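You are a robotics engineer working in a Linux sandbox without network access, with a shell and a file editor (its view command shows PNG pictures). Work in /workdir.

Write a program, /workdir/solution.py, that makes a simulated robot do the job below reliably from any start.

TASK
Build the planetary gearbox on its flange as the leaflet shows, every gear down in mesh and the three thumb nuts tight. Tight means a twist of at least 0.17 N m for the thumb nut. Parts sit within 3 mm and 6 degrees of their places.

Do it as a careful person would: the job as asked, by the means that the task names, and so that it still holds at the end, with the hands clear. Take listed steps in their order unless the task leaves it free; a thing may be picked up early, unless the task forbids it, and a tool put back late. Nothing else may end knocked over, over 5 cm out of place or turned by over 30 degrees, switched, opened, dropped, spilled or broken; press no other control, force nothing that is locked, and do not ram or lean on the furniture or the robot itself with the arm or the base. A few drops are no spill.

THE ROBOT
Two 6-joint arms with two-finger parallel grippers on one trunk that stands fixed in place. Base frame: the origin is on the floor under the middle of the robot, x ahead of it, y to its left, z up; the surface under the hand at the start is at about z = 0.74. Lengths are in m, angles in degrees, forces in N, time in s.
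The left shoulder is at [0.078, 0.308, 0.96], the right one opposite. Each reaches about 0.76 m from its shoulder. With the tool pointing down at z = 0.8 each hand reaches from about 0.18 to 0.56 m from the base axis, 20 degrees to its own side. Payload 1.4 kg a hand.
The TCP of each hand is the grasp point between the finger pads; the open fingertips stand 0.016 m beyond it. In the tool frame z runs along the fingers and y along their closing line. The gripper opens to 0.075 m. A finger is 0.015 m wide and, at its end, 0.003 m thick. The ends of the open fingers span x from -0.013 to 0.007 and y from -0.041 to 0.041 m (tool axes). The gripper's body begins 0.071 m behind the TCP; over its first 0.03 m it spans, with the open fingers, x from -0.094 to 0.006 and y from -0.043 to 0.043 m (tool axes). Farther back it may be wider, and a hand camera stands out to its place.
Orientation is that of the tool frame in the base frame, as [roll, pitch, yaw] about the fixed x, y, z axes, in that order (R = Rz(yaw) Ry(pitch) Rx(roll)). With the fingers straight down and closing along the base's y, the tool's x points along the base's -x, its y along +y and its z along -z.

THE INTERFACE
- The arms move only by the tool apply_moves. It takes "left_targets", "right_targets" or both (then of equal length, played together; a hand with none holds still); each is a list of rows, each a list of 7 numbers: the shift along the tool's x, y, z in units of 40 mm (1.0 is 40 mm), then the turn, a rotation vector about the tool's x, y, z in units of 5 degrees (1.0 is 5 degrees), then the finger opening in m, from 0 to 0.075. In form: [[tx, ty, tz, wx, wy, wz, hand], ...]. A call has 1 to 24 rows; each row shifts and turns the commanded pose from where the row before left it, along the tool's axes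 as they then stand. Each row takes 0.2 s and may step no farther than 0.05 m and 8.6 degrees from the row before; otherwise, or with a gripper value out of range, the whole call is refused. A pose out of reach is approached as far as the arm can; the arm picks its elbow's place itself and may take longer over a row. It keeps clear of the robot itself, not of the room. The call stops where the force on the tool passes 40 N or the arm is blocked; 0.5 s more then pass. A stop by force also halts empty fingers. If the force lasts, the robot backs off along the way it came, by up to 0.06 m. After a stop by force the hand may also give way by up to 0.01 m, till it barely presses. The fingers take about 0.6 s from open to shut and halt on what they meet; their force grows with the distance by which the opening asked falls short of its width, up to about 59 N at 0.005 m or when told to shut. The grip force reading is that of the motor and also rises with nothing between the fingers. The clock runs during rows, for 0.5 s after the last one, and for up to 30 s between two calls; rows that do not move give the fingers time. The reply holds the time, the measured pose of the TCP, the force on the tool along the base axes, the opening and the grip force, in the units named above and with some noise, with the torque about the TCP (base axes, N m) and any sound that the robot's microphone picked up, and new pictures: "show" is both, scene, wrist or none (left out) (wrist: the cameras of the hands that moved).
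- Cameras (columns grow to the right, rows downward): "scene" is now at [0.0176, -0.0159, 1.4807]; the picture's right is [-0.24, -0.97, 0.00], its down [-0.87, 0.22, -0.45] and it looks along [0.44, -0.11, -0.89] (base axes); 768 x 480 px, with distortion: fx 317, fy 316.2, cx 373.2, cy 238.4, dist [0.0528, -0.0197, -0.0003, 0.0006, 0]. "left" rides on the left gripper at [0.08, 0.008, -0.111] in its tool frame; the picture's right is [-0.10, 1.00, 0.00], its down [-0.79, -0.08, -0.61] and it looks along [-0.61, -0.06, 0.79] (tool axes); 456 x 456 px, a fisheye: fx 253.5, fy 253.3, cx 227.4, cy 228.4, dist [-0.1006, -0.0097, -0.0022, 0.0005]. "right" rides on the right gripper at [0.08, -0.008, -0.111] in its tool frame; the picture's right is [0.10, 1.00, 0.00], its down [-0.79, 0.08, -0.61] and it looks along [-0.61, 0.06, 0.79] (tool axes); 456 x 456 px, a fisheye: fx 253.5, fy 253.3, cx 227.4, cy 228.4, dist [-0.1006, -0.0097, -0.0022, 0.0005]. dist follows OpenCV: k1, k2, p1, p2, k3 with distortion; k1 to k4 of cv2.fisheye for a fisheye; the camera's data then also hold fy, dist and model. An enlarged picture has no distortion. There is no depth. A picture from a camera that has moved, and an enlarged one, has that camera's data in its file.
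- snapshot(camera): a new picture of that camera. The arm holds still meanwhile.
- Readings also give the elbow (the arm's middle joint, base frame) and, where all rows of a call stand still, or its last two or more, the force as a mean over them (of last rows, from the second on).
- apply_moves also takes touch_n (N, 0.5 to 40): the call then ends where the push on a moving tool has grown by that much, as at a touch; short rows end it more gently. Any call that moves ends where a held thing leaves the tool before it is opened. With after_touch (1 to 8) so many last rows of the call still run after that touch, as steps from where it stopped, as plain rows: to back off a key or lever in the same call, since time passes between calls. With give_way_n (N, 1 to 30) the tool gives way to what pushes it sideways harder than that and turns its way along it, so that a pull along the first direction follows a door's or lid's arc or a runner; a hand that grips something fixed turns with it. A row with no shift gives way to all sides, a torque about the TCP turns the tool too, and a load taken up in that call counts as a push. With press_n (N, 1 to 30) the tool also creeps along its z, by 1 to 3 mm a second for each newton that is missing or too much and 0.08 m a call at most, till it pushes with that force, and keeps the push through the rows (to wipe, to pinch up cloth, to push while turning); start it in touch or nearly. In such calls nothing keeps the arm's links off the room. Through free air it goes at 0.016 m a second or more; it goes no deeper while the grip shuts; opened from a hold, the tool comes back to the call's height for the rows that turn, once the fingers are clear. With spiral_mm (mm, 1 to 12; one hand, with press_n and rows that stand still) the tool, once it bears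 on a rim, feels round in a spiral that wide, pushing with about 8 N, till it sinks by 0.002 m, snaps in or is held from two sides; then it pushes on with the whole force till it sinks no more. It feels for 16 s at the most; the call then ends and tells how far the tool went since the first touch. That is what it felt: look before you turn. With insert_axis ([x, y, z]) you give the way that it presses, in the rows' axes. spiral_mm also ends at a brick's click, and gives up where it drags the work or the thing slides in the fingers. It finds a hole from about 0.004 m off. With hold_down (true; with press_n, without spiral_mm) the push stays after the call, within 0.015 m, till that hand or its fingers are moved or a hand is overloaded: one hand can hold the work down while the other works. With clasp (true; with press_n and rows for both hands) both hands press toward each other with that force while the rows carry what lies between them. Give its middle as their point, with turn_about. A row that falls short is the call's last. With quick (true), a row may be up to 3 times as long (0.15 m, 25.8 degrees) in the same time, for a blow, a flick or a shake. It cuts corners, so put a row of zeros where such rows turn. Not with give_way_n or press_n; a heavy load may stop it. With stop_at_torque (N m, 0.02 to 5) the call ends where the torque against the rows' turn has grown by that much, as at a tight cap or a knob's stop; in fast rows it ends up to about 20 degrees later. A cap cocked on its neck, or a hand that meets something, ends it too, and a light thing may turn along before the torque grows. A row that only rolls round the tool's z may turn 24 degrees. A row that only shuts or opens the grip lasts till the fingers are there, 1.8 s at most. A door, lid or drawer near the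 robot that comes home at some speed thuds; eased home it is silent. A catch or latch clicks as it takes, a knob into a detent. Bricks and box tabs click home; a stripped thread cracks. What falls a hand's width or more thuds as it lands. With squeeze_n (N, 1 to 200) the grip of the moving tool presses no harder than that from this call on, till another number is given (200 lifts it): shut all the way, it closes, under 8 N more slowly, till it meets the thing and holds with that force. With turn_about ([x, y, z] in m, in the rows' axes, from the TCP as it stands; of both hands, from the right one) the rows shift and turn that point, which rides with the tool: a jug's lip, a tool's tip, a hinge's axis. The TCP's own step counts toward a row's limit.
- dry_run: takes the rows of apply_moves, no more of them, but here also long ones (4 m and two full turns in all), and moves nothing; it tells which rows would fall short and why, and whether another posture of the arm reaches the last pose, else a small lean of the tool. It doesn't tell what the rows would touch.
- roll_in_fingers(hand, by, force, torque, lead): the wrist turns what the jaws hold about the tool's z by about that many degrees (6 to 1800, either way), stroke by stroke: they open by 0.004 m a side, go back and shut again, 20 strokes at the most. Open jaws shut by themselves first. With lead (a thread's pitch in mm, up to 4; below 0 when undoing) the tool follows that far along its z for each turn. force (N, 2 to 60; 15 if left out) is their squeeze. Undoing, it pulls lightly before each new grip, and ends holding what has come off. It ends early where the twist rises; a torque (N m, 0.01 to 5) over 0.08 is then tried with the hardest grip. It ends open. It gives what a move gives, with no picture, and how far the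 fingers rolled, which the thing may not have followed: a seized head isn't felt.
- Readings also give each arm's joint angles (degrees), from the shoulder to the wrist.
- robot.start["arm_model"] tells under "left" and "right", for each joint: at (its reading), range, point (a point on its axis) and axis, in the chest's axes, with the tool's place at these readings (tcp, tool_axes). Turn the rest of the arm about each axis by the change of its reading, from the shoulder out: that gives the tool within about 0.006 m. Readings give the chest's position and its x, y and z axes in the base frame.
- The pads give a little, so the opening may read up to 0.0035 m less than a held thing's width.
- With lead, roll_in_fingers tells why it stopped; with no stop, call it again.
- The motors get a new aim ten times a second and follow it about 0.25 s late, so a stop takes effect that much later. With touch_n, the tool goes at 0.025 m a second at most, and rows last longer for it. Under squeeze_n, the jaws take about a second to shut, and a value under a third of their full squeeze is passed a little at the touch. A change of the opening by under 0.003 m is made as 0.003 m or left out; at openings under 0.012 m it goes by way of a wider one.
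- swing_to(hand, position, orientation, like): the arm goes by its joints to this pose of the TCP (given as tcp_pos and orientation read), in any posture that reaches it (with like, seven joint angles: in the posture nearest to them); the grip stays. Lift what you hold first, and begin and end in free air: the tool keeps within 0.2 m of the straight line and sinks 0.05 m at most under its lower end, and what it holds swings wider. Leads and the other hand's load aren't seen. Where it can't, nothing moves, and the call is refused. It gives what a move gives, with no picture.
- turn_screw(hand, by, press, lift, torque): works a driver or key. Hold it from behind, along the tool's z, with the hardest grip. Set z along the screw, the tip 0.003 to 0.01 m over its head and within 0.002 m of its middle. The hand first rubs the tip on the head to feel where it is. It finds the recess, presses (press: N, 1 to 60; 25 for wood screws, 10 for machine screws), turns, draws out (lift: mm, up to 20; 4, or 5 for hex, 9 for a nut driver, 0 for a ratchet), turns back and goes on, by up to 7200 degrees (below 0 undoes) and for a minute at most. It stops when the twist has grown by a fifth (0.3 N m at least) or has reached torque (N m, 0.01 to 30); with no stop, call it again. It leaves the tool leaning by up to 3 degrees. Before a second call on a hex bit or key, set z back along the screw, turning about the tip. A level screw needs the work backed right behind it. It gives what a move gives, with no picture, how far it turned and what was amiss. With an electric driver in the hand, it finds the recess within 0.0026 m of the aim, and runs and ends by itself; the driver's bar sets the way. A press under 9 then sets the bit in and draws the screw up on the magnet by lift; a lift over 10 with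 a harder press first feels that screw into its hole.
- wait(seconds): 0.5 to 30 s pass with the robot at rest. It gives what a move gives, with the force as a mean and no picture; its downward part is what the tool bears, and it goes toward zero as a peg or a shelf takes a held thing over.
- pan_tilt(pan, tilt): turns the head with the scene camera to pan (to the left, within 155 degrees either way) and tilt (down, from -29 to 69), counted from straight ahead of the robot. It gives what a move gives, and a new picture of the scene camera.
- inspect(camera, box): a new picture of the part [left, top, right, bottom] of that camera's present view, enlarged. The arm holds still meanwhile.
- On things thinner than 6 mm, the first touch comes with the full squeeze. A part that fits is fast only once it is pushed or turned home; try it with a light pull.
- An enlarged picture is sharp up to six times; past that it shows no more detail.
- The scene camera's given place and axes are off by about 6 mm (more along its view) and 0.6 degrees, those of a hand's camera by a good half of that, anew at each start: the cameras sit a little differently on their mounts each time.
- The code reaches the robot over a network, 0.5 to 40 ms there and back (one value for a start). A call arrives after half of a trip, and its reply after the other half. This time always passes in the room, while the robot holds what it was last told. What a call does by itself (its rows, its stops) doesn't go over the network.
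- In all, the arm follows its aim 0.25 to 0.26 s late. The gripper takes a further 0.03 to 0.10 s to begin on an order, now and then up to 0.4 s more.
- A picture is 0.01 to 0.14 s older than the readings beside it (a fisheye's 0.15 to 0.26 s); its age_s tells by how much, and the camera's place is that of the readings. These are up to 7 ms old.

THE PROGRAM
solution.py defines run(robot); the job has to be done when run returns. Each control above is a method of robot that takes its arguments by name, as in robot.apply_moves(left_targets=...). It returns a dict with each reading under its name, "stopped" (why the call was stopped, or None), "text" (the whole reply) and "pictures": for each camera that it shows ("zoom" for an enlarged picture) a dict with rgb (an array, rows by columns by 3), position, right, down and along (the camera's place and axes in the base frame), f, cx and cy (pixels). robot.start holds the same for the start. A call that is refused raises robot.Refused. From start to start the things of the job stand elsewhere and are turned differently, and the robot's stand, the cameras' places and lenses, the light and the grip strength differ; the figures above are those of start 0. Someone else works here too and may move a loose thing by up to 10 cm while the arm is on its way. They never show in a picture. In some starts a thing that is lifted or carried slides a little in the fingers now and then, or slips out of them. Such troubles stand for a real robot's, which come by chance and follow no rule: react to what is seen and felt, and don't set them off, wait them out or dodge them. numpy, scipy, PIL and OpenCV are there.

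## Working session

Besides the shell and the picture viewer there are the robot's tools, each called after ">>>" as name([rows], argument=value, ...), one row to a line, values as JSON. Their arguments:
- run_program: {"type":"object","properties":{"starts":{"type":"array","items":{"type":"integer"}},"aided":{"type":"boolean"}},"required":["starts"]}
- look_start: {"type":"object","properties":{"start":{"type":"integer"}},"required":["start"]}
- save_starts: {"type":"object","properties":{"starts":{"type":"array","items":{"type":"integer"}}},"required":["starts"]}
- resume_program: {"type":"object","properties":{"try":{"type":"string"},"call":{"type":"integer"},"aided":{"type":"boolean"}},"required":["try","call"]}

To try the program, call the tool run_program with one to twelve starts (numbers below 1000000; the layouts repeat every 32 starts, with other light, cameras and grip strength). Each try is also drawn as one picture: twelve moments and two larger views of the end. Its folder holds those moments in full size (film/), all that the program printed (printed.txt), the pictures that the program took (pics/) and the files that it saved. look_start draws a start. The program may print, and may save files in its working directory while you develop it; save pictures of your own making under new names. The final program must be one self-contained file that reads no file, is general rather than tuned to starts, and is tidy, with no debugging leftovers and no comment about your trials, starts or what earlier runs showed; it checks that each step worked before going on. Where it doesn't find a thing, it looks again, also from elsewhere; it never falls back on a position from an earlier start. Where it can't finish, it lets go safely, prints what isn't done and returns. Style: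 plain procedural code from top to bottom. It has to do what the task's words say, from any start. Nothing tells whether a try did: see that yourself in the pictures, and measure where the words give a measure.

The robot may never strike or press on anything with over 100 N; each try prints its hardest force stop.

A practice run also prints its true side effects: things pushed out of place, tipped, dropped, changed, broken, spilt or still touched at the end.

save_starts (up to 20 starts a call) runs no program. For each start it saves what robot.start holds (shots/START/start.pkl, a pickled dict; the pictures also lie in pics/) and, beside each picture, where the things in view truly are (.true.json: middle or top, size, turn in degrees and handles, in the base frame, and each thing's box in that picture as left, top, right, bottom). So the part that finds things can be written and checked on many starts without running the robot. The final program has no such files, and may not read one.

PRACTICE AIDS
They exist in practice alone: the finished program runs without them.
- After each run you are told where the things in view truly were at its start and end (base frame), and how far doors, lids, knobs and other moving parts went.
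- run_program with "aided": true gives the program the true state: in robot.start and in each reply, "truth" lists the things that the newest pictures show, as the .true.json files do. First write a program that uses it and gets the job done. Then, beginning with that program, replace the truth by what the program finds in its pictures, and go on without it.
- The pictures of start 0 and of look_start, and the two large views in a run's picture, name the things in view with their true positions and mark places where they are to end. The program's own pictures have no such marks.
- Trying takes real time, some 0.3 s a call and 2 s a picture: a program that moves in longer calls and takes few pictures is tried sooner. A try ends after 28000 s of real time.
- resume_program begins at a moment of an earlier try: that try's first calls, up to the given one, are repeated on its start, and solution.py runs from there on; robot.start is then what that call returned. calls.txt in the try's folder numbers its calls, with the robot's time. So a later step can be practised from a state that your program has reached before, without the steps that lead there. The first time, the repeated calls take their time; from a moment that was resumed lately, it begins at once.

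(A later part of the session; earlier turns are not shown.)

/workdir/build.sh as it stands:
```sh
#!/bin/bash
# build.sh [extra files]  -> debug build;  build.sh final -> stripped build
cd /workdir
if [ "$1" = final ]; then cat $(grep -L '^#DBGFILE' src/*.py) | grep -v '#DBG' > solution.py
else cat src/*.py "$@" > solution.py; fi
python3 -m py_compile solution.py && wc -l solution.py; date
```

```bash
cd /workdir && cat src/80_build.py src/85_nuts.py src/90_run.py dev/main.py dev/short.py
```

```text
# ---------------------------------------------------------------- building the gearbox

STEPS = ["bush", "blue", "ring"] + ["planet"] * 3 + ["orange", "ring"] + ["planet"] * 3 + ["red", "cover"] + ["nut"] * 3
# The height of a part's underside above the table at home in the first stage (a nut's at the thread), and how deep it goes in.
HOME = {"bush": 10.4, "blue": 6.0, "ring": 20.0, "planet": 36.0, "orange": 38.0, "red": 62.0, "cover": 72.0, "nut": 92.0}
DEPTH = {"bush": 9.6, "blue": 22.0, "planet": 16.0, "orange": 16.0, "red": 18.0}
TURNS_FREELY = ("bush", "blue", "nut")
ORANGE_TEETH = 15 * DEG


def top_carrier():
    carriers = the("blue", "stack") + the("orange", "stack")
    return carriers[-1] if carriers else None


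def meshed_planet(carrier, ring, third):
    """The pose of a planet on one of a carrier's pins with its teeth in the gaps of a ring's."""
    way, gap = yaw_of(carrier) + third, yaw_of(ring)
    return frame(apply(carrier, polar(PIN_RADIUS, third)) * [1, 1, 0] + (ring[2, 3] + HOME["planet"] - HOME["ring"]) * UP, turn((0, 0, 3 * gap - 2 * way)))


def seats_for(kind):
    """All poses in which the next part of this kind is at home, and how far above them it first meets the work."""
    F, rings = the("flange")[0]["T"], the("ring", "stack")
    centre = shifted(F, HOME[kind] * UP)
    if kind == "planet":
        taken_pins = [planet["third"] for planet in the("planet", "stack") if planet["carrier"] is top_carrier()]
        homes = [meshed_planet(top_carrier()["T"], rings[-1]["T"], third) for third in THIRDS if third not in taken_pins]
    elif kind in ("orange", "red"):
        teeth = 4 * yaw_of(top_carrier()["T"]) - 3 * yaw_of(rings[-1]["T"]) + 15 * DEG - ORANGE_TEETH * (kind == "orange")
        homes = [upright(*top_carrier()["T"][:2, 3], centre[2, 3], teeth)]
    elif kind == "nut":
        studs = [centre @ frame(polar(STUD_RADIUS, third)) for third in THIRDS]
        homes = [S for S in studs if all(norm((S - nut["T"])[:2, 3]) > 20 for nut in the("nut", "stack"))]
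    elif kind == "blue":
        homes = [upright(*the("bush")[0]["T"][:2, 3], centre[2, 3])]
    else:
        homes = [shifted(centre, STAGE_HEIGHT * len(rings) * (kind == "ring") * UP)]
    step = 10 if kind in TURNS_FREELY else 120 if kind in ("ring", "cover") else 30
    seats = [S @ upright(yaw=yaw * DEG) for S in homes for yaw in range(0, 360, step)]
    return seats, DEPTH.get(kind, TABLE + STUD_TOP - seats[0][2, 3])


def nearest_seat(kind, T):
    seats, depth = seats_for(kind)
    S = min(seats, key=lambda S: norm((S - T)[:2, 3]) + abs(wrap(yaw_of(S) - yaw_of(T))) / DEG / 10)
    return (upright(*S[:3, 3], yaw_of(T)) if kind in TURNS_FREELY else S), depth


def see_work(arm, view=None):
    """Measures the flange and how the top carrier stands. Returns the view, and what takes the model's frame to the hand's."""
    flange = the("flange")[0]
    view = locate(arm, flange, 4 if arm["landmark"] is flange else 10, view) or locate(arm, flange, 30)
    if view is None:
        raise RuntimeError("the flange is not where it was")
    local = view["seen at"] @ inverse(flange["T"])
    carrier = top_carrier()
    if carrier and not the("cover", "stack"):
        planets = [planet for planet in the("planet", "stack") if planet["carrier"] is carrier]
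        others = [(SHAPES[thing["kind"]], local @ thing["T"]) for thing in [flange] + stack() if not any(thing is own for own in [carrier] + planets)]
        group = [(SHAPES[carrier["kind"]], np.eye(4))] + [(HUB, inverse(carrier["T"]) @ planet["T"]) for planet in planets]
        fit, support, _ = search([view], group, spun(local @ carrier["T"], 24 * DEG, 2 * DEG), disc_of_shifts(1, 0.7), 0.8, allowed(0.5, 0.3, 0.4, 1.5), others, 2)
        trace("   carrier", support, difference(inverse(local) @ fit, carrier["T"]) / SC)  #DBG
        trace_fit(view, group, fit, others, support)  #DBG
        if support > 0.4:
            fit = inverse(local) @ fit
            carrier["T"] = upright(*fit[:2, 3], carrier["T"][2, 3], yaw_of(fit))
            for planet in planets:
                planet["T"] = meshed_planet(carrier["T"], the("ring", "stack")[-1]["T"], planet["third"])
    return view, local


def aim_at_seat(arm, near):
    """Looks at the work and the held part. Returns the tool's pose with that part at home, the seat, and its depth."""
    thing = arm["held"]
    if not check_hold(arm):
        raise RuntimeError(f"the {thing['kind']} can't be made out in the fingers")
    local = see_work(arm)[1]
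    S, depth = nearest_seat(thing["kind"], near)
    return local @ S @ inverse(arm["hold"]), S, depth


def over_work(arm, T):
    """The pose T raised till the hand and its load clear the studs, and drawn in if the arm can't get that high."""
    lift = max(0, STUD_TOP + 16 - lowest(T, arm["width"], load_boxes(arm))) * UP
    for inward in range(0, 100, 10):
        U = shifted(T, lift - polar(inward, bearing(arm, T[:3, 3])))
        if reachable(arm, U) is not None:
            return U
    raise RuntimeError("the work is out of reach")


def line_up(arm, S, offset):
    """Brings the held part just over its seat, so that turning the shoulder alone takes it in. Returns as aim_at_seat."""
    T, S, depth = aim_at_seat(arm, S)
    underside = arm["hold"][:3, 3]
    for _ in range(4):
        entry = shifted(T, depth * UP + offset)
        q = joints_for(arm, entry, arm["now"])
        if q is None:
            raise RuntimeError("the work is out of reach")
        hover = true_pose(arm, q - np.eye(6)[1] * 5.5 / distance_from(arm, entry[:3, 3]))
        miss = difference(hover, tool_now(arm))
        if norm(miss[:2]) > 3 or abs(miss[2]) > 3 or norm(miss[3:]) > 2 * DEG:
            if miss[2] < -25:
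                go_straight(arm, shifted(hover, -miss[2] * 0.8 * UP), 8, hold=0)
            if not go_straight(arm, hover, 7):
                raise RuntimeError("the hand could not get down to the work")
            relax(arm)
            T, S, depth = aim_at_seat(arm, S)
        elif settle(arm, entry, underside, allowed(0.45, 0.45, 0.9, 0.45 if arm["held"]["kind"] in ("ring", "cover") else 1.5), 1) > 2:
            T, S, depth = aim_at_seat(arm, S)
        else:
            break
    return T, S, depth


def dip(arm, T):
    """Turns the shoulder alone till the tool would be as low as T."""
    drop = (tool_now(arm)[2, 3] - T[2, 3]) / -jacobian(arm, arm["now"])[2, 1]
    aims = [leading_aim(arm, arm["now"] + np.eye(6)[1] * drop * share, np.eye(6)[1]) for share in (0.2, 0.5, 0.8, 1, 1, 1)]
    if send(arm, aims):
        raise RuntimeError("the hand was stopped on its way down")


def fit_in(arm, S):
    """Puts the held part on its seat and lets go."""
    kind = arm["held"]["kind"]
    travel(arm, over_work(arm, S @ inverse(arm["hold"])))
    for offset in [np.zeros(3)] * 2 + [polar(0.8, way * DEG) for way in (0, 180, 90, 270)]:
        T, S, depth = line_up(arm, S, offset)
        dip(arm, shifted(T, (depth - 3) * UP))
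        trace("   dipped", float(tool_now(arm)[2, 3] - T[2, 3] - depth), difference(tool_now(arm) @ arm["hold"], T @ arm["hold"]) / SC)  #DBG
        left = lower(arm, T, 7 if depth < 25 else 12, (0.5 if kind in ("ring", "cover") else 2.5) * DEG, depth)
        trace("FIT", kind, "left", float(left), "of", float(depth))  #DBG
        if left < 2.5:
            break
        relax(arm)
        go_straight(arm, shifted(T, (depth + 6) * UP), 6)
        relax(arm)
    else:
        raise RuntimeError(f"the {kind} would not go in")
    relax(arm)
    thing = let_go(arm, "stack", 3.5)
    thing["T"] = S
    if kind == "planet":
        thing["carrier"] = top_carrier()
        thing["third"] = min(THIRDS, key=lambda third: norm((apply(top_carrier()["T"], polar(PIN_RADIUS, third)) - S[:3, 3])[:2]))
    things[:] = [other for other in things if other is not thing] + [thing]
    go_straight(arm, shifted(T, 8 * UP), 5, hold=0)
    go_straight(arm, over_work(arm, T), 10)
    relax(arm)
    return thing


def check_seated(arm, thing):
    """Makes sure that a part that was just built in is down on its seat."""
    view, local = see_work(arm)
    kind = thing["kind"]
    others = [(SHAPES[other["kind"]], local @ other["T"]) for other in the("flange") + stack() if other is not thing]
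    poses = spun(local @ thing["T"], {"blue": 20, "orange": 16, "planet": 10, "red": 15}.get(kind, 0) * DEG, 4 * DEG)
    T, support, _ = search([view], group_of(thing), poses, np.outer(np.arange(-3, 20.0), UP), 1.0, allowed(0.4, 5, 1.5, 3), others)
    off = difference(inverse(local) @ T, thing["T"])
    trace("SEATED", kind, "sup", support, off / SC)  #DBG
    trace_fit(view, group_of(thing), T, others, support, "seated")  #DBG
    if support < LEAST_SUPPORT.get(kind, 0.55) - 0.12:
        lose(thing, "is not in its place")
    if off[2] > 6:
        thing["T"], thing["where"] = inverse(local) @ T, "work"
        raise RuntimeError(f"the {kind} is not down in its place")
    thing["T"] = nudged(thing["T"], off * [1, 1, 0, 0, 0, kind in PERIOD])


def plan_building(kind, candidates, hands=HANDS):
    seats, depth = seats_for(kind)
    for thing in candidates:
        leans = BUILDING_LEANS if tilt_of(thing["T"]) < 15 * DEG else (-16, -8) + BUILDING_LEANS
        plan = plan_transfer(thing, [(0, S) for S in seats], leans, True, hands, depth + 14)
        if plan:
            return (thing, *plan)
    return None


def build_next():
    """Does one piece of the next step: builds its part in, or else moves it to where that can be done."""
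    kind = STEPS[len(stack())]
    candidates = the(kind, "work") or sorted(the(kind, "table"), key=lambda thing: min(distance_from(arm, thing["T"][:3, 3]) for arm in builders({"kind": kind})))
    if not candidates:
        raise RuntimeError(f"no {kind} was found")
    plan = plan_building(kind, candidates)
    if plan:
        thing, arm, G, _ = plan
        look_first(arm, thing, G)
        plan = plan_building(kind, [thing], [arm["hand"]])
        candidates = [thing]
    if not plan or work["setbacks"] == 4:
        return shift_thing(candidates[0])
    thing, arm, G, S = plan
    trace("BUILD", len(stack()), kind, arm["hand"], thing["T"][:2, 3], "lean", tilt_of(G @ frame(R=POINTING_DOWN)) / DEG, "twist", wrap(heading_of(S @ G) - bearing(arm, S[:3, 3])) / DEG)  #DBG
    take(arm, thing, G)
    check_seated(arm, fit_in(arm, S))


# ---------------------------------------------------------------- screwing the nuts down

PITCH, NUT_DOWN = 0.8, 87.0
FULL_TWIST = 105 * DEG
TIGHT = 0.3  # N m


def at_nut(arm, p, twist):
    """The tool's pose for turning the nut whose underside is at p, facing away from the arm's foot by twist."""
    return tool_pose(p + 6.0 * UP, bearing(arm, p) + twist) @ frame(-PAD)


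def stroke(arm, p, twist, to, press=0.0):
    """Turns the hand round the nut at p from one twist to another. Returns the reading of the torque against it."""
    path = [arm["now"]]
    for share in eased(int(abs(to - twist) / (7.5 * DEG))):
        path.append(joints_for(arm, at_nut(arm, p, twist + (to - twist) * share), path[-1]))
        if path[-1] is None:
            raise RuntimeError("a nut is out of reach")
    if drive(arm, path[1:], free=not press, press=press):
        raise RuntimeError("the hand was stopped at a nut")
    trace("   stroke %.0f" % ((to - twist) / DEG), (difference(tool_now(arm), at_nut(arm, p, to)) / SC)[[0, 1, 2, 5]], "lead", (arm["aim"] - arm["now"]) / DEG, "M", float(arm["moment"][2]), "F", arm["force"])  #DBG
    return arm["moment"][2]


def see_nut(arm, p):
    """Finds the nut near p. Returns its place, and its height above the table, which the stud's tip in its bore shows."""
    view, group = look(arm, p + 8 * UP, 24), [(SHAPES["nut"], np.eye(4))]
    T, support, _ = search([view], group, [frame(p)], disc_of_shifts(10, 1), 1, allowed(4, 1, 0.7, 3))
    tip, tip_support, _ = search([view], [(TIP, np.eye(4))], [T @ frame(13.5 * UP)], np.outer(np.arange(-4, 4, 0.25), T[:3, 2]), 0.3,
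                                 allowed(0.15, 3, 0.1, 0.1), [(SHAPES["nut"], T)])
    trace_fit(view, group, T, [], support, "nut")  #DBG
    trace_fit(view, [(TIP, np.eye(4))], tip, [(SHAPES["nut"], T)], tip_support, "tip")  #DBG
    trace("NUT height", float(STUD_TOP - (inverse(T) @ tip)[2, 3]), "sup", support, tip_support, T[:3, 3] - p, [(t["centre"], t["yaw"]) for t in CUR["truth"] or [] if t["name"] == "gearbox flange"])  #DBG
    if support < 0.35 or tip_support < 0.45:
        raise RuntimeError("a nut can't be made out on its stud")
    return T[:3, 3], STUD_TOP - (inverse(T) @ tip)[2, 3]


def tighten(arm, p, friction):
    """Turns the gripped nut in small steps, bearing down so that the gearbox stays put. Returns the last twist, and whether it got tight."""
    twist, torques = FULL_TWIST, [0.0]
    while twist > -FULL_TWIST + 12 * DEG and min(torques[-2:]) < TIGHT:
        step = (12 if max(torques[-2:]) < 0.09 else 4) * DEG
        torques.append(stroke(arm, p, twist, twist - step, np.clip(10 + 35 * max(torques), 10, 19)) - friction)
        twist -= step
    return twist, min(torques[-2:]) >= TIGHT


def screw_down(nut):
    """Runs a nut down its thread stroke by stroke, and tightens it."""
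    p = nut["T"][:3, 3]
    able = [arm for arm in arms.values() if all(can_work_at(arm, at_nut(arm, p, twist), 15) for twist in (-FULL_TWIST, 0, FULL_TWIST))]
    if not able:
        raise RuntimeError("a nut is out of reach")
    arm = min(able, key=lambda arm: abs(distance_from(arm, p) - 350))
    trace("SCREW", arm["hand"], p, float(distance_from(arm, p)))  #DBG
    travel(arm, over_work(arm, at_nut(arm, p, FULL_TWIST)), opening_for("nut", 10))
    p = apply(see_work(arm)[1], nut["T"][:3, 3])
    floor = p[2] - (nut["T"][2, 3] - TABLE)
    if not go_straight(arm, at_nut(arm, p, FULL_TWIST), 6):
        raise RuntimeError("the hand could not get down to a nut")
    readings = nut.setdefault("readings", [])
    for _ in range(20):
        relax(arm)
        p, height = see_nut(arm, p)
        p[2], nut["T"][2, 3] = floor + height, TABLE + height
        if nut.get("tight"):
            break
        settle(arm, at_nut(arm, p, FULL_TWIST), PAD, allowed(1.2, 1.6, 0.9, 4))
        set_grip(arm, 0)
        if abs(arm["width"] - GRIP["nut"][3]) > 4:
            raise RuntimeError("the fingers did not close on a nut")
        friction = np.median(readings) if len(readings) > 2 else 0.1
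        if height < NUT_DOWN + 0.45 or (readings and readings[-1] > friction + 0.14):
            twist, nut["tight"] = tighten(arm, p, friction)
        else:
            twist = max(-FULL_TWIST, FULL_TWIST - (height - NUT_DOWN - 0.2) / PITCH * 2 * np.pi)
            readings.append(stroke(arm, p, FULL_TWIST, twist, 8))
        relax(arm)
        regain_aim(arm)
        set_grip(arm, opening_for("nut", 10))
        p = np.r_[apply(tool_now(arm), PAD)[:2], p[2]]
        if not nut.get("tight"):
            stroke(arm, p, twist, FULL_TWIST)
    rise(arm, 35)
    set_landmark(arm, the("flange")[0], 6, 8 * DEG)
    if not nut.get("tight"):
        raise RuntimeError("a nut would not get tight")
    if height > NUT_DOWN + 1.5:
        nut["tight"] = False
        raise RuntimeError("a nut jams before it is down")


# ---------------------------------------------------------------- the job

def survey(robot):
    """Finds all loose things anew with the head's camera, from up to three sides."""
    for arm in arms.values():
        park(arm)
        arm["landmark"] = None
    before = [thing for thing in things if thing["where"] == "table" and thing["kind"] not in ("flange", "leaflet")]
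    things[:] = [thing for thing in things if not any(thing is old for old in before)]
    flange_seen = False
    for pan, tilt in ((0, 58), (12, 52), (-12, 64)):
        flange_seen |= read_survey(survey_views(robot, pan, tilt))
        if flange_seen and not any(missing(kind) for kind in GRIP):
            break
    trace("SURVEY", flange_seen, "missing", {kind: missing(kind) for kind in COUNT if missing(kind)}, "lying", [(t["kind"], int(tilt_of(t["T"]) / DEG)) for t in things if tilt_of(t["T"]) > 0.1])  #DBG
    for old in before:
        if missing(old["kind"]) and not taken(old["kind"], old["T"][:3, 3]):
            things.append(old)
    if not the("flange"):
        raise RuntimeError("the flange was not found")


def calibrate(arm):
    """Learns how the camera sits on the hand, then the arm's errors from looking at the flange from several sides."""
    flange = the("flange")[0]
    middle = middle_of(flange)
    way = bearing(arm, middle)
    for aside in (0, 20, -20):
        travel(arm, tool_pose(out_from(arm, 330, arm["side"] * aside * DEG, 930), 0))
        if calibrate_mount(arm):
            break
    for heading, lean, height, back in ((0, 10, 905, 60), (0, 38, 900, 60), (65, 0, 890, 70), (0, 0, 890, 80), (-65, 0, 890, 70), (-20, 22, 920, 90)):
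        for inward in range(0, 300, 20):
            p = middle - polar(back, way + heading * DEG) - polar(inward, way)
            T = tool_pose((p[0], p[1], height), way + heading * DEG, lean * DEG)
            if reachable(arm, T) is not None and clearance(T, OPEN, obstacles()) > 30:
                travel(arm, T, OPEN)
                locate(arm, flange)
                break
    arm["calibrated"] = True


def prepare_work_spot():
    """Does one piece of bringing the flange to where it can be built on. Returns whether it is there."""
    flange = the("flange")[0]
    p = flange["T"][:3, 3].copy()
    if work["spot"] is None:
        work["spot"] = choose_work_spot()
        trace("SPOT", work["spot"])  #DBG
    if norm(work["spot"] - p) < 30 or (stack() and room_to_edge(p) > 60 and 290 < min(distance_from(arm, p) for arm in arms.values()) < 410):
        work["spot"] = p
        return True
    loose, hinders = in_the_way([work["spot"]])
    for thing, hinder in zip(loose, hinders[0]):
        if hinder and thing["kind"] in GRIP:
            shift_thing(thing)
            return False
    draw_flange()
    return False


def free_hands():
    """Lifts the hands off whatever they were at, and puts down what they hold."""
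    for arm in arms.values():
        if not arm["parked"]:
            regain_aim(arm)
            if not arm["held"] and arm["squeeze"] > 10:
                set_grip(arm, min(OPEN, arm["width"] + 8))
            rise(arm, max(0, STUD_TOP + 12 - lowest(tool_now(arm), arm["width"], load_boxes(arm))))
            if arm["held"]:
                set_aside(arm)


def left_to_do():
    return ([f"build in the {kind}" for kind in STEPS[len(stack()):]]
            + ["tighten a nut"] * (COUNT["nut"] - sum(bool(nut.get("tight")) for nut in the("nut", "stack"))))


def do_next_piece(robot):
    if work["unsure"]:
        free_hands()
        survey(robot)
        work["unsure"] = False
    for arm in arms.values():
        if not arm["calibrated"]:
            calibrate(arm)
    checkpoint(robot)  #DBG
    if prepare_work_spot():
        if len(stack()) < len(STEPS):
            build_next()
        else:
            screw_down(next(nut for nut in the("nut", "stack") if not nut.get("tight")))


def run(robot):
    robot = Counting(robot)  #DBG
    things.clear()
    scene.update(lift=0.0, edges=None)
    work.update(spot=None, setbacks=0, unsure=True)
    for hand in HANDS:
        if "STATE" in globals(): restore(robot, STATE); robot.calls = STATE_CALL; break  #DBG
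        set_up_arm(robot, hand)
    for _ in range(90):
        count = len(left_to_do())
        if count == 0 or work["setbacks"] > 6:
            break
        try:
            do_next_piece(robot)
            work["setbacks"] *= len(left_to_do()) == count
        except (RuntimeError, robot.Refused) as trouble:
            print("Setback:", trouble)
            trace("SETBACK", trouble, [line.split(", in ")[-1].split()[0] for line in traceback.format_exc().splitlines() if ", in " in line]); trace_end(robot)  #DBG
            work.update(setbacks=work["setbacks"] + 1, unsure=True)
    for _ in range(3):
        try:
            free_hands()
            for arm in arms.values():
                park(arm)
            break
        except (RuntimeError, robot.Refused) as trouble:
            print("Setback:", trouble)
    print("Not done: " + ", ".join(left_to_do()) + "." if left_to_do() else "The gearbox is built and its nuts are tight.")


_run = run


def run(robot):
    try:
        _run(robot)
    except Exception:
        trace(traceback.format_exc()); print(traceback.format_exc()[-500:])
    finally:
        trace_end(robot)
STEPS[:] = ["ring", "ring", "cover", "nut", "nut", "nut"]
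```

```bash
cd /workdir && ./build.sh dev/short.py dev/main.py
```

```text
2153 solution.py
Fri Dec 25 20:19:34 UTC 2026
```

>>> run_program(starts=[0,3,4], aided=true)

```text
start 0: the program ran to its end; ended at 809 s after 746 calls; force stops 0; side effects: none; picture: runs/020_start0/film.png
truly, at the start (base frame, m): gearbox flange middle [0.568, 0.018, 0.791], turned 42.0 degrees; bronze bush middle [0.371, 0.133, 0.749], turned 156.0 degrees; blue output carrier middle [0.392, 0.291, 0.763], turned 165.0 degrees; orange sun carrier middle [0.419, -0.301, 0.76], turned -49.0 degrees; ring gear middle [0.518, 0.217, 0.753], turned 28.0 degrees; planet gear middle [0.633, 0.167, 0.749], turned -30.0 degrees; planet gear middle [0.373, 0.395, 0.749], turned -77.0 degrees; planet gear middle [0.6, 0.414, 0.749], turned -66.0 degrees; ring gear middle [0.585, -0.223, 0.753], turned -112.0 degrees; planet gear middle [0.561, -0.12, 0.749], turned -46.0 degrees; planet gear middle [0.309, 0.054, 0.749], turned -70.0 degrees; planet gear middle [0.358, -0.211, 0.749], turned 151.0 degrees; red sun gear middle [0.533, -0.344, 0.764], turned 177.0 degrees; gearbox cover middle [0.401, -0.042, 0.753], turned -98.0 degrees; thumb nut middle [0.406, -0.138, 0.746], turned -30.0 degrees; thumb nut middle [0.355, -0.392, 0.746], turned -120.0 degrees
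truly, at the end (base frame, m): gearbox flange middle [0.394, -0.068, 0.791], turned -43.0 degrees; bronze bush middle [0.371, 0.133, 0.749], turned 156.0 degrees; blue output carrier middle [0.392, 0.291, 0.763], turned 165.0 degrees; orange sun carrier middle [0.419, -0.301, 0.76], turned -49.0 degrees; ring gear middle [0.398, -0.064, 0.799], turned -43.0 degrees; planet gear middle [0.633, 0.167, 0.749], turned -30.0 degrees; planet gear middle [0.373, 0.395, 0.749], turned -77.0 degrees; planet gear middle [0.6, 0.414, 0.749], turned -66.0 degrees; ring gear middle [0.398, -0.064, 0.773], turned -43.0 degrees; planet gear middle [0.561, -0.12, 0.749], turned -46.0 degrees; planet gear middle [0.309, 0.054, 0.749], turned -70.0 degrees; planet gear middle [0.358, -0.211, 0.749], turned 151.0 degrees; red sun gear middle [0.533, -0.344, 0.764], turned 177.0 degrees; gearbox cover middle [0.398, -0.063, 0.825], turned -42.0 degrees; thumb nut middle [0.4, -0.152, 0.752], turned -65.0 degrees; thumb nut middle [0.346, -0.057, 0.838], turned -54.0 degrees
Setback: the fingers landed on something by the nut
Setback: the fingers did not close on the nut
Setback: the nut is not where it was
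Setback: no nut was found
Setback: no nut was found
Setback: no nut was found
Setback: no nut was found
Setback: no nut was found
Setback: no nut was found
Setback: no nut was found
Not done: build in the nut, tighten a nut, tighten a nut, tighten a nut.

start 3: the program ran to its end; ended at 1521 s after 924 calls; force stops 0; side effects: none; picture: runs/020_start3/film.png
truly, at the start (base frame, m): gearbox flange middle [0.465, 0.041, 0.791], turned 86.0 degrees; bronze bush middle [0.551, 0.349, 0.749], turned -115.0 degrees; blue output carrier middle [0.399, 0.176, 0.763], turned 135.0 degrees; orange sun carrier middle [0.389, -0.371, 0.76], turned -57.0 degrees; ring gear middle [0.558, 0.239, 0.753], turned -72.0 degrees; planet gear middle [0.323, 0.32, 0.749], turned 19.0 degrees; planet gear middle [0.451, 0.491, 0.749], turned -170.0 degrees; planet gear middle [0.3, 0.37, 0.749], turned 83.0 degrees; ring gear middle [0.464, -0.143, 0.753], turned 96.0 degrees; planet gear middle [0.422, -0.24, 0.749], turned -58.0 degrees; planet gear middle [0.368, -0.11, 0.749], turned -172.0 degrees; planet gear middle [0.565, -0.227, 0.749], turned 113.0 degrees; red sun gear middle [0.289, 0.189, 0.764], turned 1.0 degrees; gearbox cover middle [0.309, 0.058, 0.753], turned -74.0 degrees; thumb nut middle [0.622, -0.045, 0.746], turned 171.0 degrees; thumb nut middle [0.299, -0.135, 0.746], turned -57.0 degrees
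truly, at the end (base frame, m): gearbox flange middle [0.326, 0.048, 0.791], turned 77.0 degrees; bronze bush middle [0.551, 0.349, 0.749], turned -115.0 degrees; blue output carrier middle [0.399, 0.176, 0.763], turned 135.0 degrees; orange sun carrier middle [0.389, -0.371, 0.76], turned -57.0 degrees; ring gear middle [0.328, 0.042, 0.773], turned -163.0 degrees; planet gear middle [0.323, 0.32, 0.749], turned 19.0 degrees; planet gear middle [0.451, 0.491, 0.749], turned -170.0 degrees; planet gear middle [0.3, 0.37, 0.749], turned 83.0 degrees; ring gear middle [0.328, 0.041, 0.799], turned -163.0 degrees; planet gear middle [0.422, -0.24, 0.749], turned -58.0 degrees; planet gear middle [0.368, -0.11, 0.749], turned -172.0 degrees; planet gear middle [0.565, -0.227, 0.749], turned 113.0 degrees; red sun gear middle [0.289, 0.189, 0.764], turned 1.0 degrees; gearbox cover middle [0.33, 0.052, 0.825], turned -43.0 degrees; thumb nut middle [0.359, 0.084, 0.833], turned 155.0 degrees; thumb nut middle [0.34, 0.001, 0.833], turned -81.0 degrees
Setback: the ring is not where it was
The gearbox is built and its nuts are tight.

start 4: the program ran to its end; ended at 1521 s after 928 calls; force stops 0; side effects: none; picture: runs/020_start4/film.png
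truly, at the start (base frame, m): gearbox flange middle [0.474, 0.05, 0.791], turned -90.0 degrees; bronze bush middle [0.319, 0.181, 0.749], turned 111.0 degrees; blue output carrier middle [0.405, 0.417, 0.763], turned 163.0 degrees; orange sun carrier middle [0.498, -0.269, 0.76], turned 116.0 degrees; ring gear middle [0.455, 0.199, 0.753], turned 166.0 degrees; planet gear middle [0.403, 0.308, 0.749], turned -143.0 degrees; planet gear middle [0.571, 0.294, 0.749], turned -94.0 degrees; planet gear middle [0.616, 0.111, 0.749], turned -50.0 degrees; ring gear middle [0.541, -0.099, 0.753], turned 127.0 degrees; planet gear middle [0.369, -0.327, 0.749], turned 131.0 degrees; planet gear middle [0.34, -0.086, 0.749], turned -141.0 degrees; planet gear middle [0.391, -0.167, 0.749], turned 152.0 degrees; red sun gear middle [0.353, -0.268, 0.764], turned -170.0 degrees; gearbox cover middle [0.307, 0.025, 0.753], turned -88.0 degrees; thumb nut middle [0.535, -0.366, 0.746], turned -164.0 degrees; thumb nut middle [0.649, -0.256, 0.746], turned -118.0 degrees
truly, at the end (base frame, m): gearbox flange middle [0.317, 0.048, 0.791], turned 1.0 degrees; bronze bush middle [0.319, 0.181, 0.749], turned 111.0 degrees; blue output carrier middle [0.405, 0.417, 0.763], turned 163.0 degrees; orange sun carrier middle [0.498, -0.269, 0.76], turned 116.0 degrees; ring gear middle [0.311, 0.045, 0.773], turned 120.0 degrees; planet gear middle [0.403, 0.308, 0.749], turned -143.0 degrees; planet gear middle [0.571, 0.294, 0.749], turned -94.0 degrees; planet gear middle [0.616, 0.111, 0.749], turned -50.0 degrees; ring gear middle [0.311, 0.045, 0.799], turned 121.0 degrees; planet gear middle [0.369, -0.327, 0.749], turned 131.0 degrees; planet gear middle [0.34, -0.086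, 0.749], turned -141.0 degrees; planet gear middle [0.391, -0.167, 0.749], turned 152.0 degrees; red sun gear middle [0.353, -0.268, 0.764], turned -170.0 degrees; gearbox cover middle [0.322, 0.045, 0.825], turned -119.0 degrees; thumb nut middle [0.36, 0.024, 0.833], turned -153.0 degrees; thumb nut middle [0.316, 0.097, 0.833], turned -118.0 degrees
The gearbox is built and its nuts are tight.
```

```bash
cd /workdir; grep -E 'BUILD|SHIFT|FIT|SEATED|stuck [2-9]|STOP|SPOT|DRAW|SCREW|NUT|SETBACK|SURVEY|Error' runs/020_start0/log.txt | cut -c1-220; grep -n -B14 -m3 SETBACK runs/020_start0/log.txt | cut -c1-220
```

```text
  19.7 p7   SURVEY True missing {} lying []
 101.7 p23  SPOT [370. -60. 740.]
 105.5 p24  SHIFT cover right [393.27 -52.48] to [ 428. -488.] lean 0.00
 138.3 p28  DRAW right [568.7   4.4] to [370. -60.] lean 28.00
 264.1 p40  SHIFT nut right [ 399.08 -156.21] to [ 442. -194.] lean 0.00
 278.8 p41  SETBACK the fingers landed on something by the nut ['run', 'do_next_piece', 'prepare_work_spot', 'shift_thing', 'take', 'close_on']
 289.4 p48  SURVEY True missing {} lying []
 299.0 p49  SHIFT nut right [ 398.16 -161.46] to [ 442. -194.] lean 0.00
 310.9 p50  SETBACK the fingers did not close on the nut ['run', 'do_next_piece', 'prepare_work_spot', 'shift_thing', 'take', 'close_on']
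 322.1 p71  SURVEY True missing {'nut': 1} lying []
 336.3 p72  BUILD 0 ring right [ 577.01 -234.9 ] lean 16.00 twist 37.68
 380.6 p80  FIT ring left -0.25 of 83.00
 388.2 p81  SEATED ring sup 0.89 [-0.04  0.03 -0.08  0.09  0.02  0.03]
 402.4 p82  BUILD 1 ring left [523.62 197.77] lean 16.00 twist -20.33
 460.8 p94     lower left 58.38 stuck 2 [ 1.61  0.18 -0.4  -0.37  0.27] F [-0.87  2.29  4.22]
 467.1 p94     lower left 58.40 stuck 3 [ 1.26 -4.66 -0.71 -0.46 -0.06] F [ 6.16 -7.59  3.73]
 467.1 p94  FIT ring left 58.40 of 57.00
 498.0 p100    lower left 57.98 stuck 2 [ 0.69 -1.18 -0.32 -0.36 -0.03] F [ 0.68 -1.15  5.62]
 504.2 p100    lower left 58.47 stuck 3 [ 2.4  -3.06 -0.68 -0.7   0.32] F [ 6.34 -6.43  2.44]
 504.2 p100 FIT ring left 58.47 of 57.00
 551.1 p110    lower left 58.11 stuck 2 [ 1.15 -1.18 -0.32 -0.54  0.08] F [ 5.28 -6.67  5.85]
 557.5 p110    lower left 58.28 stuck 3 [ 1.66 -1.99 -0.66 -0.74  0.01] F [ 3.33 -3.47  0.97]
 557.5 p110 FIT ring left 58.28 of 57.00
 579.2 p114 FIT ring left 1.34 of 57.00
 586.4 p115 SEATED ring sup 0.83 [-0.18  0.18  0.48 -0.19  0.13 -0.04]
 599.5 p116 BUILD 2 cover right [ 429.48 -487.83] lean 0.00 twist 27.66
 631.1 p122 FIT cover left 0.36 of 31.00
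 637.8 p123 SEATED cover sup 0.83 [ 0.02  0.04  0.11  0.11  0.02 -0.11]
 644.5 p124 BUILD 3 nut right [ 349.49 -406.07] lean 0.00 twist 2.39
 674.0 p130 FIT nut left 0.25 of 11.00
 680.4 p131 SEATED nut sup 0.87 [-0.   -0.03 -0.11  0.04 -0.01  0.  ]
 688.4 p133 SETBACK the nut is not where it was ['run', 'do_next_piece', 'build_next', 'look_first', 'find_loose', 'lose']
 698.8 p154 SURVEY True missing {'nut': 1} lying []
 711.7 p155 BUILD 4 nut right [ 522.51 -417.92] lean 8.00 twist 4.62
 746.5 p163 FIT nut left -0.19 of 11.00
 752.9 p164 SEATED nut sup 0.89 [ 0.24 -0.26 -0.2   0.26  0.6  -0.  ]
 752.9 p164 SETBACK no nut was found ['run', 'do_next_piece', 'build_next']
 763.2 p185 SURVEY True missing {'nut': 1} lying []
 763.2 p185 SETBACK no nut was found ['run', 'do_next_piece', 'build_next']
 763.2 p206 SURVEY True missing {'nut': 1} lying []
 763.2 p206 SETBACK no nut was found ['run', 'do_next_piece', 'build_next']
 763.2 p227 SURVEY True missing {'nut': 1} lying []
 763.2 p227 SETBACK no nut was found ['run', 'do_next_piece', 'build_next']
 763.2 p248 SURVEY True missing {'nut': 1} lying []
 763.2 p248 SETBACK no nut was found ['run', 'do_next_piece', 'build_next']
 763.2 p269 SURVEY True missing {'nut': 1} lying []
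 763.2 p269 SETBACK no nut was found ['run', 'do_next_piece', 'build_next']
 763.2 p290 SURVEY True missing {'nut': 1} lying []
 763.2 p290 SETBACK no nut was found ['run', 'do_next_piece', 'build_next']
168- 245.7 p37     pull [-25.36  23.59  -2.78   0.1    0.48   0.46] lead [ 5.    5.96  3.83  9.34 -9.57 10.  ]
169- 246.8 p37     pull [-25.34  23.52  -2.88   0.11   0.46   0.45] lead [ 4.99  6.    3.88  9.23 -9.53  9.99]
170- 247.9 p37     pull [-25.42  23.65  -2.95   0.08   0.5    0.47] lead [ 5.02  6.03  3.88  9.18 -9.48 10.01]
171- 247.9 p38  drawn 0.81 [395.33 -83.73 743.22] tilt 0.94
172- 256.1 p39  locate right flange sup 0.90 miss [ 4.46  9.19  5.07  0.53 -0.64  2.99] surprise 8.45 radius 29.29
173- 256.1 p39     left [ 0.47  0.5   0.24  0.12 -0.08  0.01] T [397.   -77.37] -73.68
174- 256.1 p39  CHECKPOINT 204 built 0
175- 256.1 p39     travel right 75 0 spare 2.77 rows 23 [ 404.85 -150.65  803.8 ]
176- 264.1 p40  locate right nut sup 0.78 miss [-7.79 -6.78  0.   -0.   -0.    0.  ] surprise 9.07 radius 14.00
177- 264.1 p40     left [-0.27 -0.28 -0.05 -0.02  0.04 -0.02] T [ 399.08 -156.21] 0.00
178- 264.1 p40  SHIFT nut right [ 399.08 -156.21] to [ 442. -194.] lean 0.00
179- 264.1 p40     travel right 160 200 spare -0.23 rows 16 [ 398.87 -155.76  780.8 ]
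180- 270.1 p41  locate right nut sup 0.79 miss [-0.36 -0.18 -0.   -0.    0.   -0.  ] surprise 0.21 radius 8.00
181- 270.1 p41     left [-0.17 -0.1  -0.03 -0.01  0.02 -0.  ] T [ 398.96 -156.27] 0.00
182: 278.8 p41  SETBACK the fingers landed on something by the nut ['run', 'do_next_piece', 'prepare_work_spot', 'shift_thing', 'take', 'close_on']
--
191- 289.4 p48  survey bush 0 [0.88]
192- 289.4 p48  survey nut 0 [0.92 0.88 0.95]
193- 289.4 p48  survey holder 0 [0.77]
194- 289.4 p48  SURVEY True missing {} lying []
195- 289.4 p48  CHECKPOINT 227 built 0
196- 289.4 p48     travel right 0 0 spare 2.66 rows 14 [ 397.54 -162.9   803.8 ]
197- 299.0 p49  locate right nut sup 0.59 miss [ 0.42  2.4   0.07  0.   -0.   -0.  ] surprise 0.52 radius 14.00
198- 299.0 p49     left [-0.01  0.11  0.01  0.   -0.    0.01] T [ 398.16 -161.46] 0.00
199- 299.0 p49  SHIFT nut right [ 398.16 -161.46] to [ 442. -194.] lean 0.00
200- 299.0 p49     travel right 0 0 spare 2.01 rows 3 [ 397.95 -161.01  780.8 ]
201- 302.1 p50  locate right nut sup 0.51 miss [-0.36  0.17  0.05 -0.   -0.   -0.  ] surprise 0.16 radius 8.00
202- 302.1 p50     left [-0.15  0.06 -0.04 -0.    0.02  0.01] T [ 398.05 -161.4 ] 0.00
203- 307.9 p50     settled 1 [-0.31  0.12 -0.39  0.14 -0.42 -0.41]
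204- 309.4 p50  grip nut width 12.90 squeeze 58.90 [ 0.62 -0.61  0.39 -0.11  0.41  0.28]
205: 310.9 p50  SETBACK the fingers did not close on the nut ['run', 'do_next_piece', 'prepare_work_spot', 'shift_thing', 'take', 'close_on']
--
393- 666.2 p130 locate right flange sup 0.60 miss [-0.53 -0.23 -0.05 -0.17  0.02  0.08] surprise 1.37 radius 4.00
394- 666.2 p130    left [-0.29 -0.22 -0.07 -0.13  0.02  0.03] T [394.19 -78.16] -73.49
395- 668.8 p130    settled 2 [-0.22  0.02  0.05 -0.1  -0.24  0.37]
396- 670.5 p130    dipped -2.55 [-0.07 -0.76  8.44 -0.22  0.44 -0.42]
397- 672.3 p130    lower left 1.23 stuck 0 [-0.03  0.19  0.11 -0.06  0.05] F [1.42 0.1  2.46]
398- 674.0 p130    lower left 0.25 stuck 1 [-0.46  0.54  0.08 -0.03  0.13] F [2.71 1.52 6.25]
399- 674.0 p130 FIT nut left 0.25 of 11.00
400- 680.4 p131 locate right flange sup 0.60 miss [ 0.42 -0.16  0.07  0.01 -0.07 -0.06] surprise 0.35 radius 4.00
401- 680.4 p131    left [ 0.29 -0.11  0.06  0.01 -0.06 -0.04] T [394.22 -78.22] -73.51
402- 680.4 p131 SEATED nut sup 0.87 [-0.   -0.03 -0.11  0.04 -0.01  0.  ]
403- 680.4 p131 CHECKPOINT 544 built 4
404- 680.4 p131    travel right 160 200 spare -1.22 rows 24 [ 397.84 -160.94  803.8 ]
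405- 688.4 p132 locate right nut sup 0.29 miss [ 4.85  1.74  0.03  0.   -0.01  0.  ] surprise 2.53 radius 14.00
406- 688.4 p133 locate right nut sup 0.37 miss [ 4.89  1.96 -0.03 -0.    0.01 -0.  ] surprise 2.70 radius 35.00
407: 688.4 p133 SETBACK the nut is not where it was ['run', 'do_next_piece', 'build_next', 'look_first', 'find_loose', 'lose']
```

View /workdir/runs/020_start0/film.png

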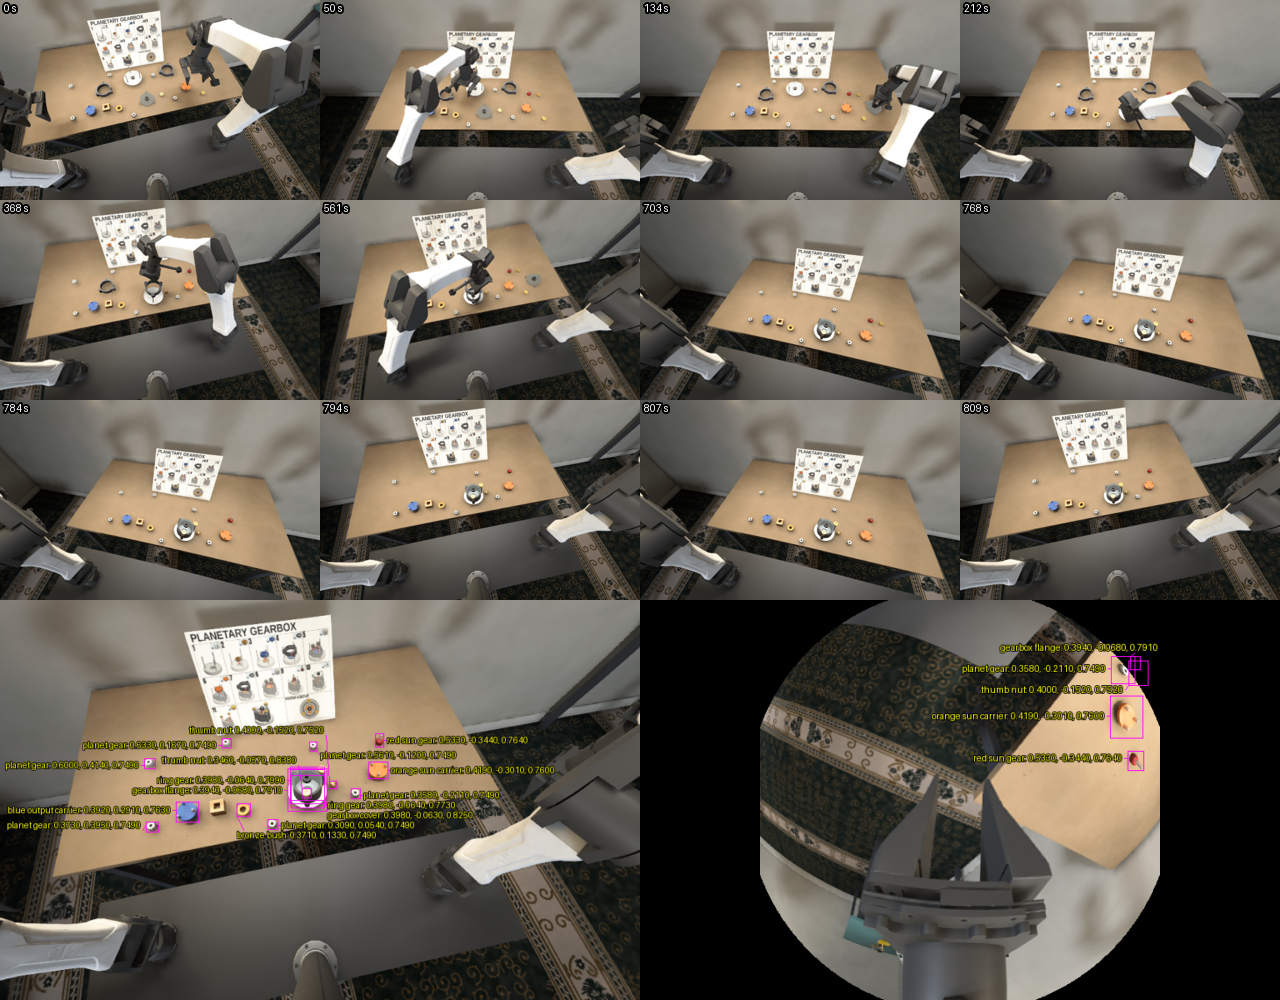

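```bash
cd /workdir && sed -n 95,182p runs/020_start0/log.txt | cut -c1-170 | awk 'NR<30 || NR%3==0 || NR>75'
```

```text
 170.1 p31     pull [-24.99  -3.72  -1.04  -0.03   0.15   0.47] lead [ 0.82 -0.84  1.5   4.92 -0.93 -0.13]
 171.2 p31     pull [-17.92  -0.71  -0.86   0.03  -0.03   0.33] lead [ 1.11 -0.88  1.83  4.58 -0.96 -0.16]
 172.3 p31     pull [-8.41  1.25 -1.15  0.14  0.06  0.19] lead [ 1.19 -0.52  1.53  4.51 -1.14 -0.2 ]
 173.4 p31     pull [-2.02  1.98 -0.96  0.19  0.01  0.42] lead [ 1.47 -0.56  1.91  4.06 -1.36 -0.24]
 173.4 p32  drawn 0.87 [482.1  -48.44 740.77] tilt 0.39
 174.7 p32     pull [-31.93  -4.44  -1.06   0.     0.36   0.09] lead [ 1.31 -0.54  2.06  4.19 -1.65 -0.37]
 175.8 p32     pull [-24.63  -3.77  -0.97  -0.18   0.81  -0.3 ] lead [ 1.27 -0.29  1.61  5.21 -1.78 -0.  ]
 176.9 p32     pull [-16.53  -4.45  -0.93  -0.22   0.62  -0.59] lead [ 1.07 -0.14  1.36  5.97 -1.74  0.42]
 178.1 p32     pull [-10.98  -3.83  -1.22  -0.22   0.35  -0.21] lead [ 1.14 -0.35  1.92  6.04 -1.61  0.67]
 179.2 p32     pull [-0.92 -2.52 -1.14 -0.13  0.1  -0.48] lead [ 0.87 -0.04  1.68  6.14 -1.46  0.83]
 179.2 p33  drawn 0.83 [449.86 -63.36 741.14] tilt 0.51
 180.5 p33     pull [-33.96   3.03  -1.12  -0.13   0.12  -0.08] lead [ 1.39 -0.01  1.92  6.09 -1.15  1.34]
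 181.6 p33     pull [-26.76   3.59  -1.24   0.05   0.08   0.97] lead [ 1.58  0.07  2.16  5.75 -1.6   0.69]
 182.7 p33     pull [-19.76   4.11  -1.16  -0.03   0.39   0.97] lead [ 1.78  0.29  2.03  5.94 -2.14  0.1 ]
 183.8 p33     pull [-13.25   3.28  -1.4    0.41   0.54   0.6 ] lead [ 1.76  0.37  2.25  5.81 -3.02 -0.14]
 184.9 p33     pull [-3.01  2.11 -1.43  0.51  0.32 -0.03] lead [ 1.45  0.85  1.92  5.59 -3.68 -0.12]
 184.9 p34  drawn 0.79 [415.15 -83.03 741.4 ] tilt 0.35
 186.2 p34     pull [-30.62  16.78  -1.57   0.57   0.51  -0.1 ] lead [ 1.76  1.01  2.1   5.36 -4.17  0.6 ]
 187.4 p34     pull [-29.64  17.22  -1.18   0.96   1.76   0.42] lead [ 2.16  1.1   1.89  6.34 -5.83  1.47]
 188.5 p34     pull [-29.26  18.22  -1.36   1.02   1.57   0.73] lead [ 2.72  1.14  1.89  6.94 -7.5   2.16]
 189.6 p34     pull [-22.45  13.38  -1.44   0.6    0.61   0.36] lead [ 2.34  1.26  2.08  6.67 -8.6   1.89]
 190.7 p34     pull [-16.44   9.64  -1.53   0.16   0.25  -0.07] lead [ 2.51  1.44  2.24  6.46 -8.75  2.24]
 191.8 p34     pull [-17.42  11.06  -1.63   0.23   0.54   0.01] lead [ 4.03  1.43  2.63  6.56 -8.53  3.84]
 192.6 p34     pull [-18.55  12.41  -1.69   0.3    0.59   0.13] lead [ 5.25  1.42  3.02  6.61 -8.45  5.34]
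 193.7 p34     pull [-18.32  12.    -1.75   0.34   0.62  -0.03] lead [ 4.91  1.43  3.4   6.64 -8.53  6.66]
 194.8 p34     pull [-18.38  12.02  -1.71   0.28   0.71  -0.02] lead [ 5.    1.48  3.66  6.86 -8.57  8.04]
 195.9 p34     pull [-18.36  11.95  -1.76   0.27   0.71  -0.03] lead [ 4.99  1.55  3.92  7.07 -8.62  9.42]
 197.0 p34     pull [-18.35  11.81  -1.82   0.26   0.72  -0.04] lead [ 4.98  1.61  4.18  7.29 -8.67  9.99]
 198.2 p34     pull [-18.25  11.68  -1.89   0.23   0.73  -0.05] lead [ 4.98  1.71  4.41  7.55 -8.7   9.99]
 199.3 p34     pull [-18.22  11.53  -1.96   0.23   0.75  -0.06] lead [ 4.97  1.81  4.65  7.81 -8.74  9.99]
 201.7 p35     pull [-26.66  24.71  -2.18   0.25   0.79  -0.05] lead [ 5.    2.4   4.63  8.49 -8.87 10.  ]
 205.0 p35     pull [-26.22  25.04  -2.19   0.31   0.71   0.  ] lead [ 5.01  3.7   4.03  9.5  -9.03 10.  ]
 208.4 p35     pull [-26.09  24.88  -2.34   0.31   0.7   -0.01] lead [ 5.    4.92  3.71 10.11 -9.24 10.  ]
 211.7 p35     pull [-25.93  25.06  -2.43   0.37   0.65  -0.  ] lead [ 5.03  5.98  3.41 10.58 -9.43 10.01]
 215.1 p35     pull [-25.72  24.9   -2.48   0.36   0.61   0.07] lead [ 4.99  6.01  3.35 10.66 -9.66  9.99]
 217.5 p36     pull [-25.53  24.92  -2.48   0.31   0.55   0.14] lead [ 5.02  6.    3.38 10.57 -9.7   9.96]
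 220.9 p36     pull [-25.48  24.67  -2.58   0.31   0.51   0.17] lead [ 4.98  6.    3.56 10.25 -9.77  9.99]
 224.2 p36     pull [-25.6   24.59  -2.63   0.28   0.52   0.26] lead [ 4.99  6.    3.77  9.88 -9.88  9.95]
 227.6 p36     pull [-25.55  24.48  -2.71   0.22   0.5    0.29] lead [ 5.01  6.01  3.94  9.51 -9.93  9.96]
 230.9 p36     pull [-26.29  23.55  -2.92   0.1    0.6    0.36] lead [ 4.95  5.99  4.42  9.04 -9.94  9.94]
 233.3 p37     pull [-25.91  23.74  -3.03   0.1    0.6    0.36] lead [ 4.97  6.    4.29  9.15 -9.96  9.99]
 236.7 p37     pull [-25.62  23.46  -3.     0.07   0.58   0.36] lead [ 4.95  6.    4.08  9.35 -9.87  9.94]
 240.0 p37     pull [-25.63  23.64  -2.96   0.06   0.56   0.43] lead [ 5.03  6.    3.87  9.54 -9.75  9.96]
 243.4 p37     pull [-25.3   23.55  -2.92   0.08   0.49   0.45] lead [ 4.98  5.98  3.8   9.45 -9.65  9.94]
 246.8 p37     pull [-25.34  23.52  -2.88   0.11   0.46   0.45] lead [ 4.99  6.    3.88  9.23 -9.53  9.99]
 247.9 p37     pull [-25.42  23.65  -2.95   0.08   0.5    0.47] lead [ 5.02  6.03  3.88  9.18 -9.48 10.01]
 247.9 p38  drawn 0.81 [395.33 -83.73 743.22] tilt 0.94
 256.1 p39  locate right flange sup 0.90 miss [ 4.46  9.19  5.07  0.53 -0.64  2.99] surprise 8.45 radius 29.29
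 256.1 p39     left [ 0.47  0.5   0.24  0.12 -0.08  0.01] T [397.   -77.37] -73.68
 256.1 p39  CHECKPOINT 204 built 0
 256.1 p39     travel right 75 0 spare 2.77 rows 23 [ 404.85 -150.65  803.8 ]
 264.1 p40  locate right nut sup 0.78 miss [-7.79 -6.78  0.   -0.   -0.    0.  ] surprise 9.07 radius 14.00
 264.1 p40     left [-0.27 -0.28 -0.05 -0.02  0.04 -0.02] T [ 399.08 -156.21] 0.00
 264.1 p40  SHIFT nut right [ 399.08 -156.21] to [ 442. -194.] lean 0.00
 264.1 p40     travel right 160 200 spare -0.23 rows 16 [ 398.87 -155.76  780.8 ]
 270.1 p41  locate right nut sup 0.79 miss [-0.36 -0.18 -0.   -0.    0.   -0.  ] surprise 0.21 radius 8.00
 270.1 p41     left [-0.17 -0.1  -0.03 -0.01  0.02 -0.  ] T [ 398.96 -156.27] 0.00
 278.8 p41  SETBACK the fingers landed on something by the nut ['run', 'do_next_piece', 'prepare_work_spot', 'shift_thing', 'take', 'close_on']
```

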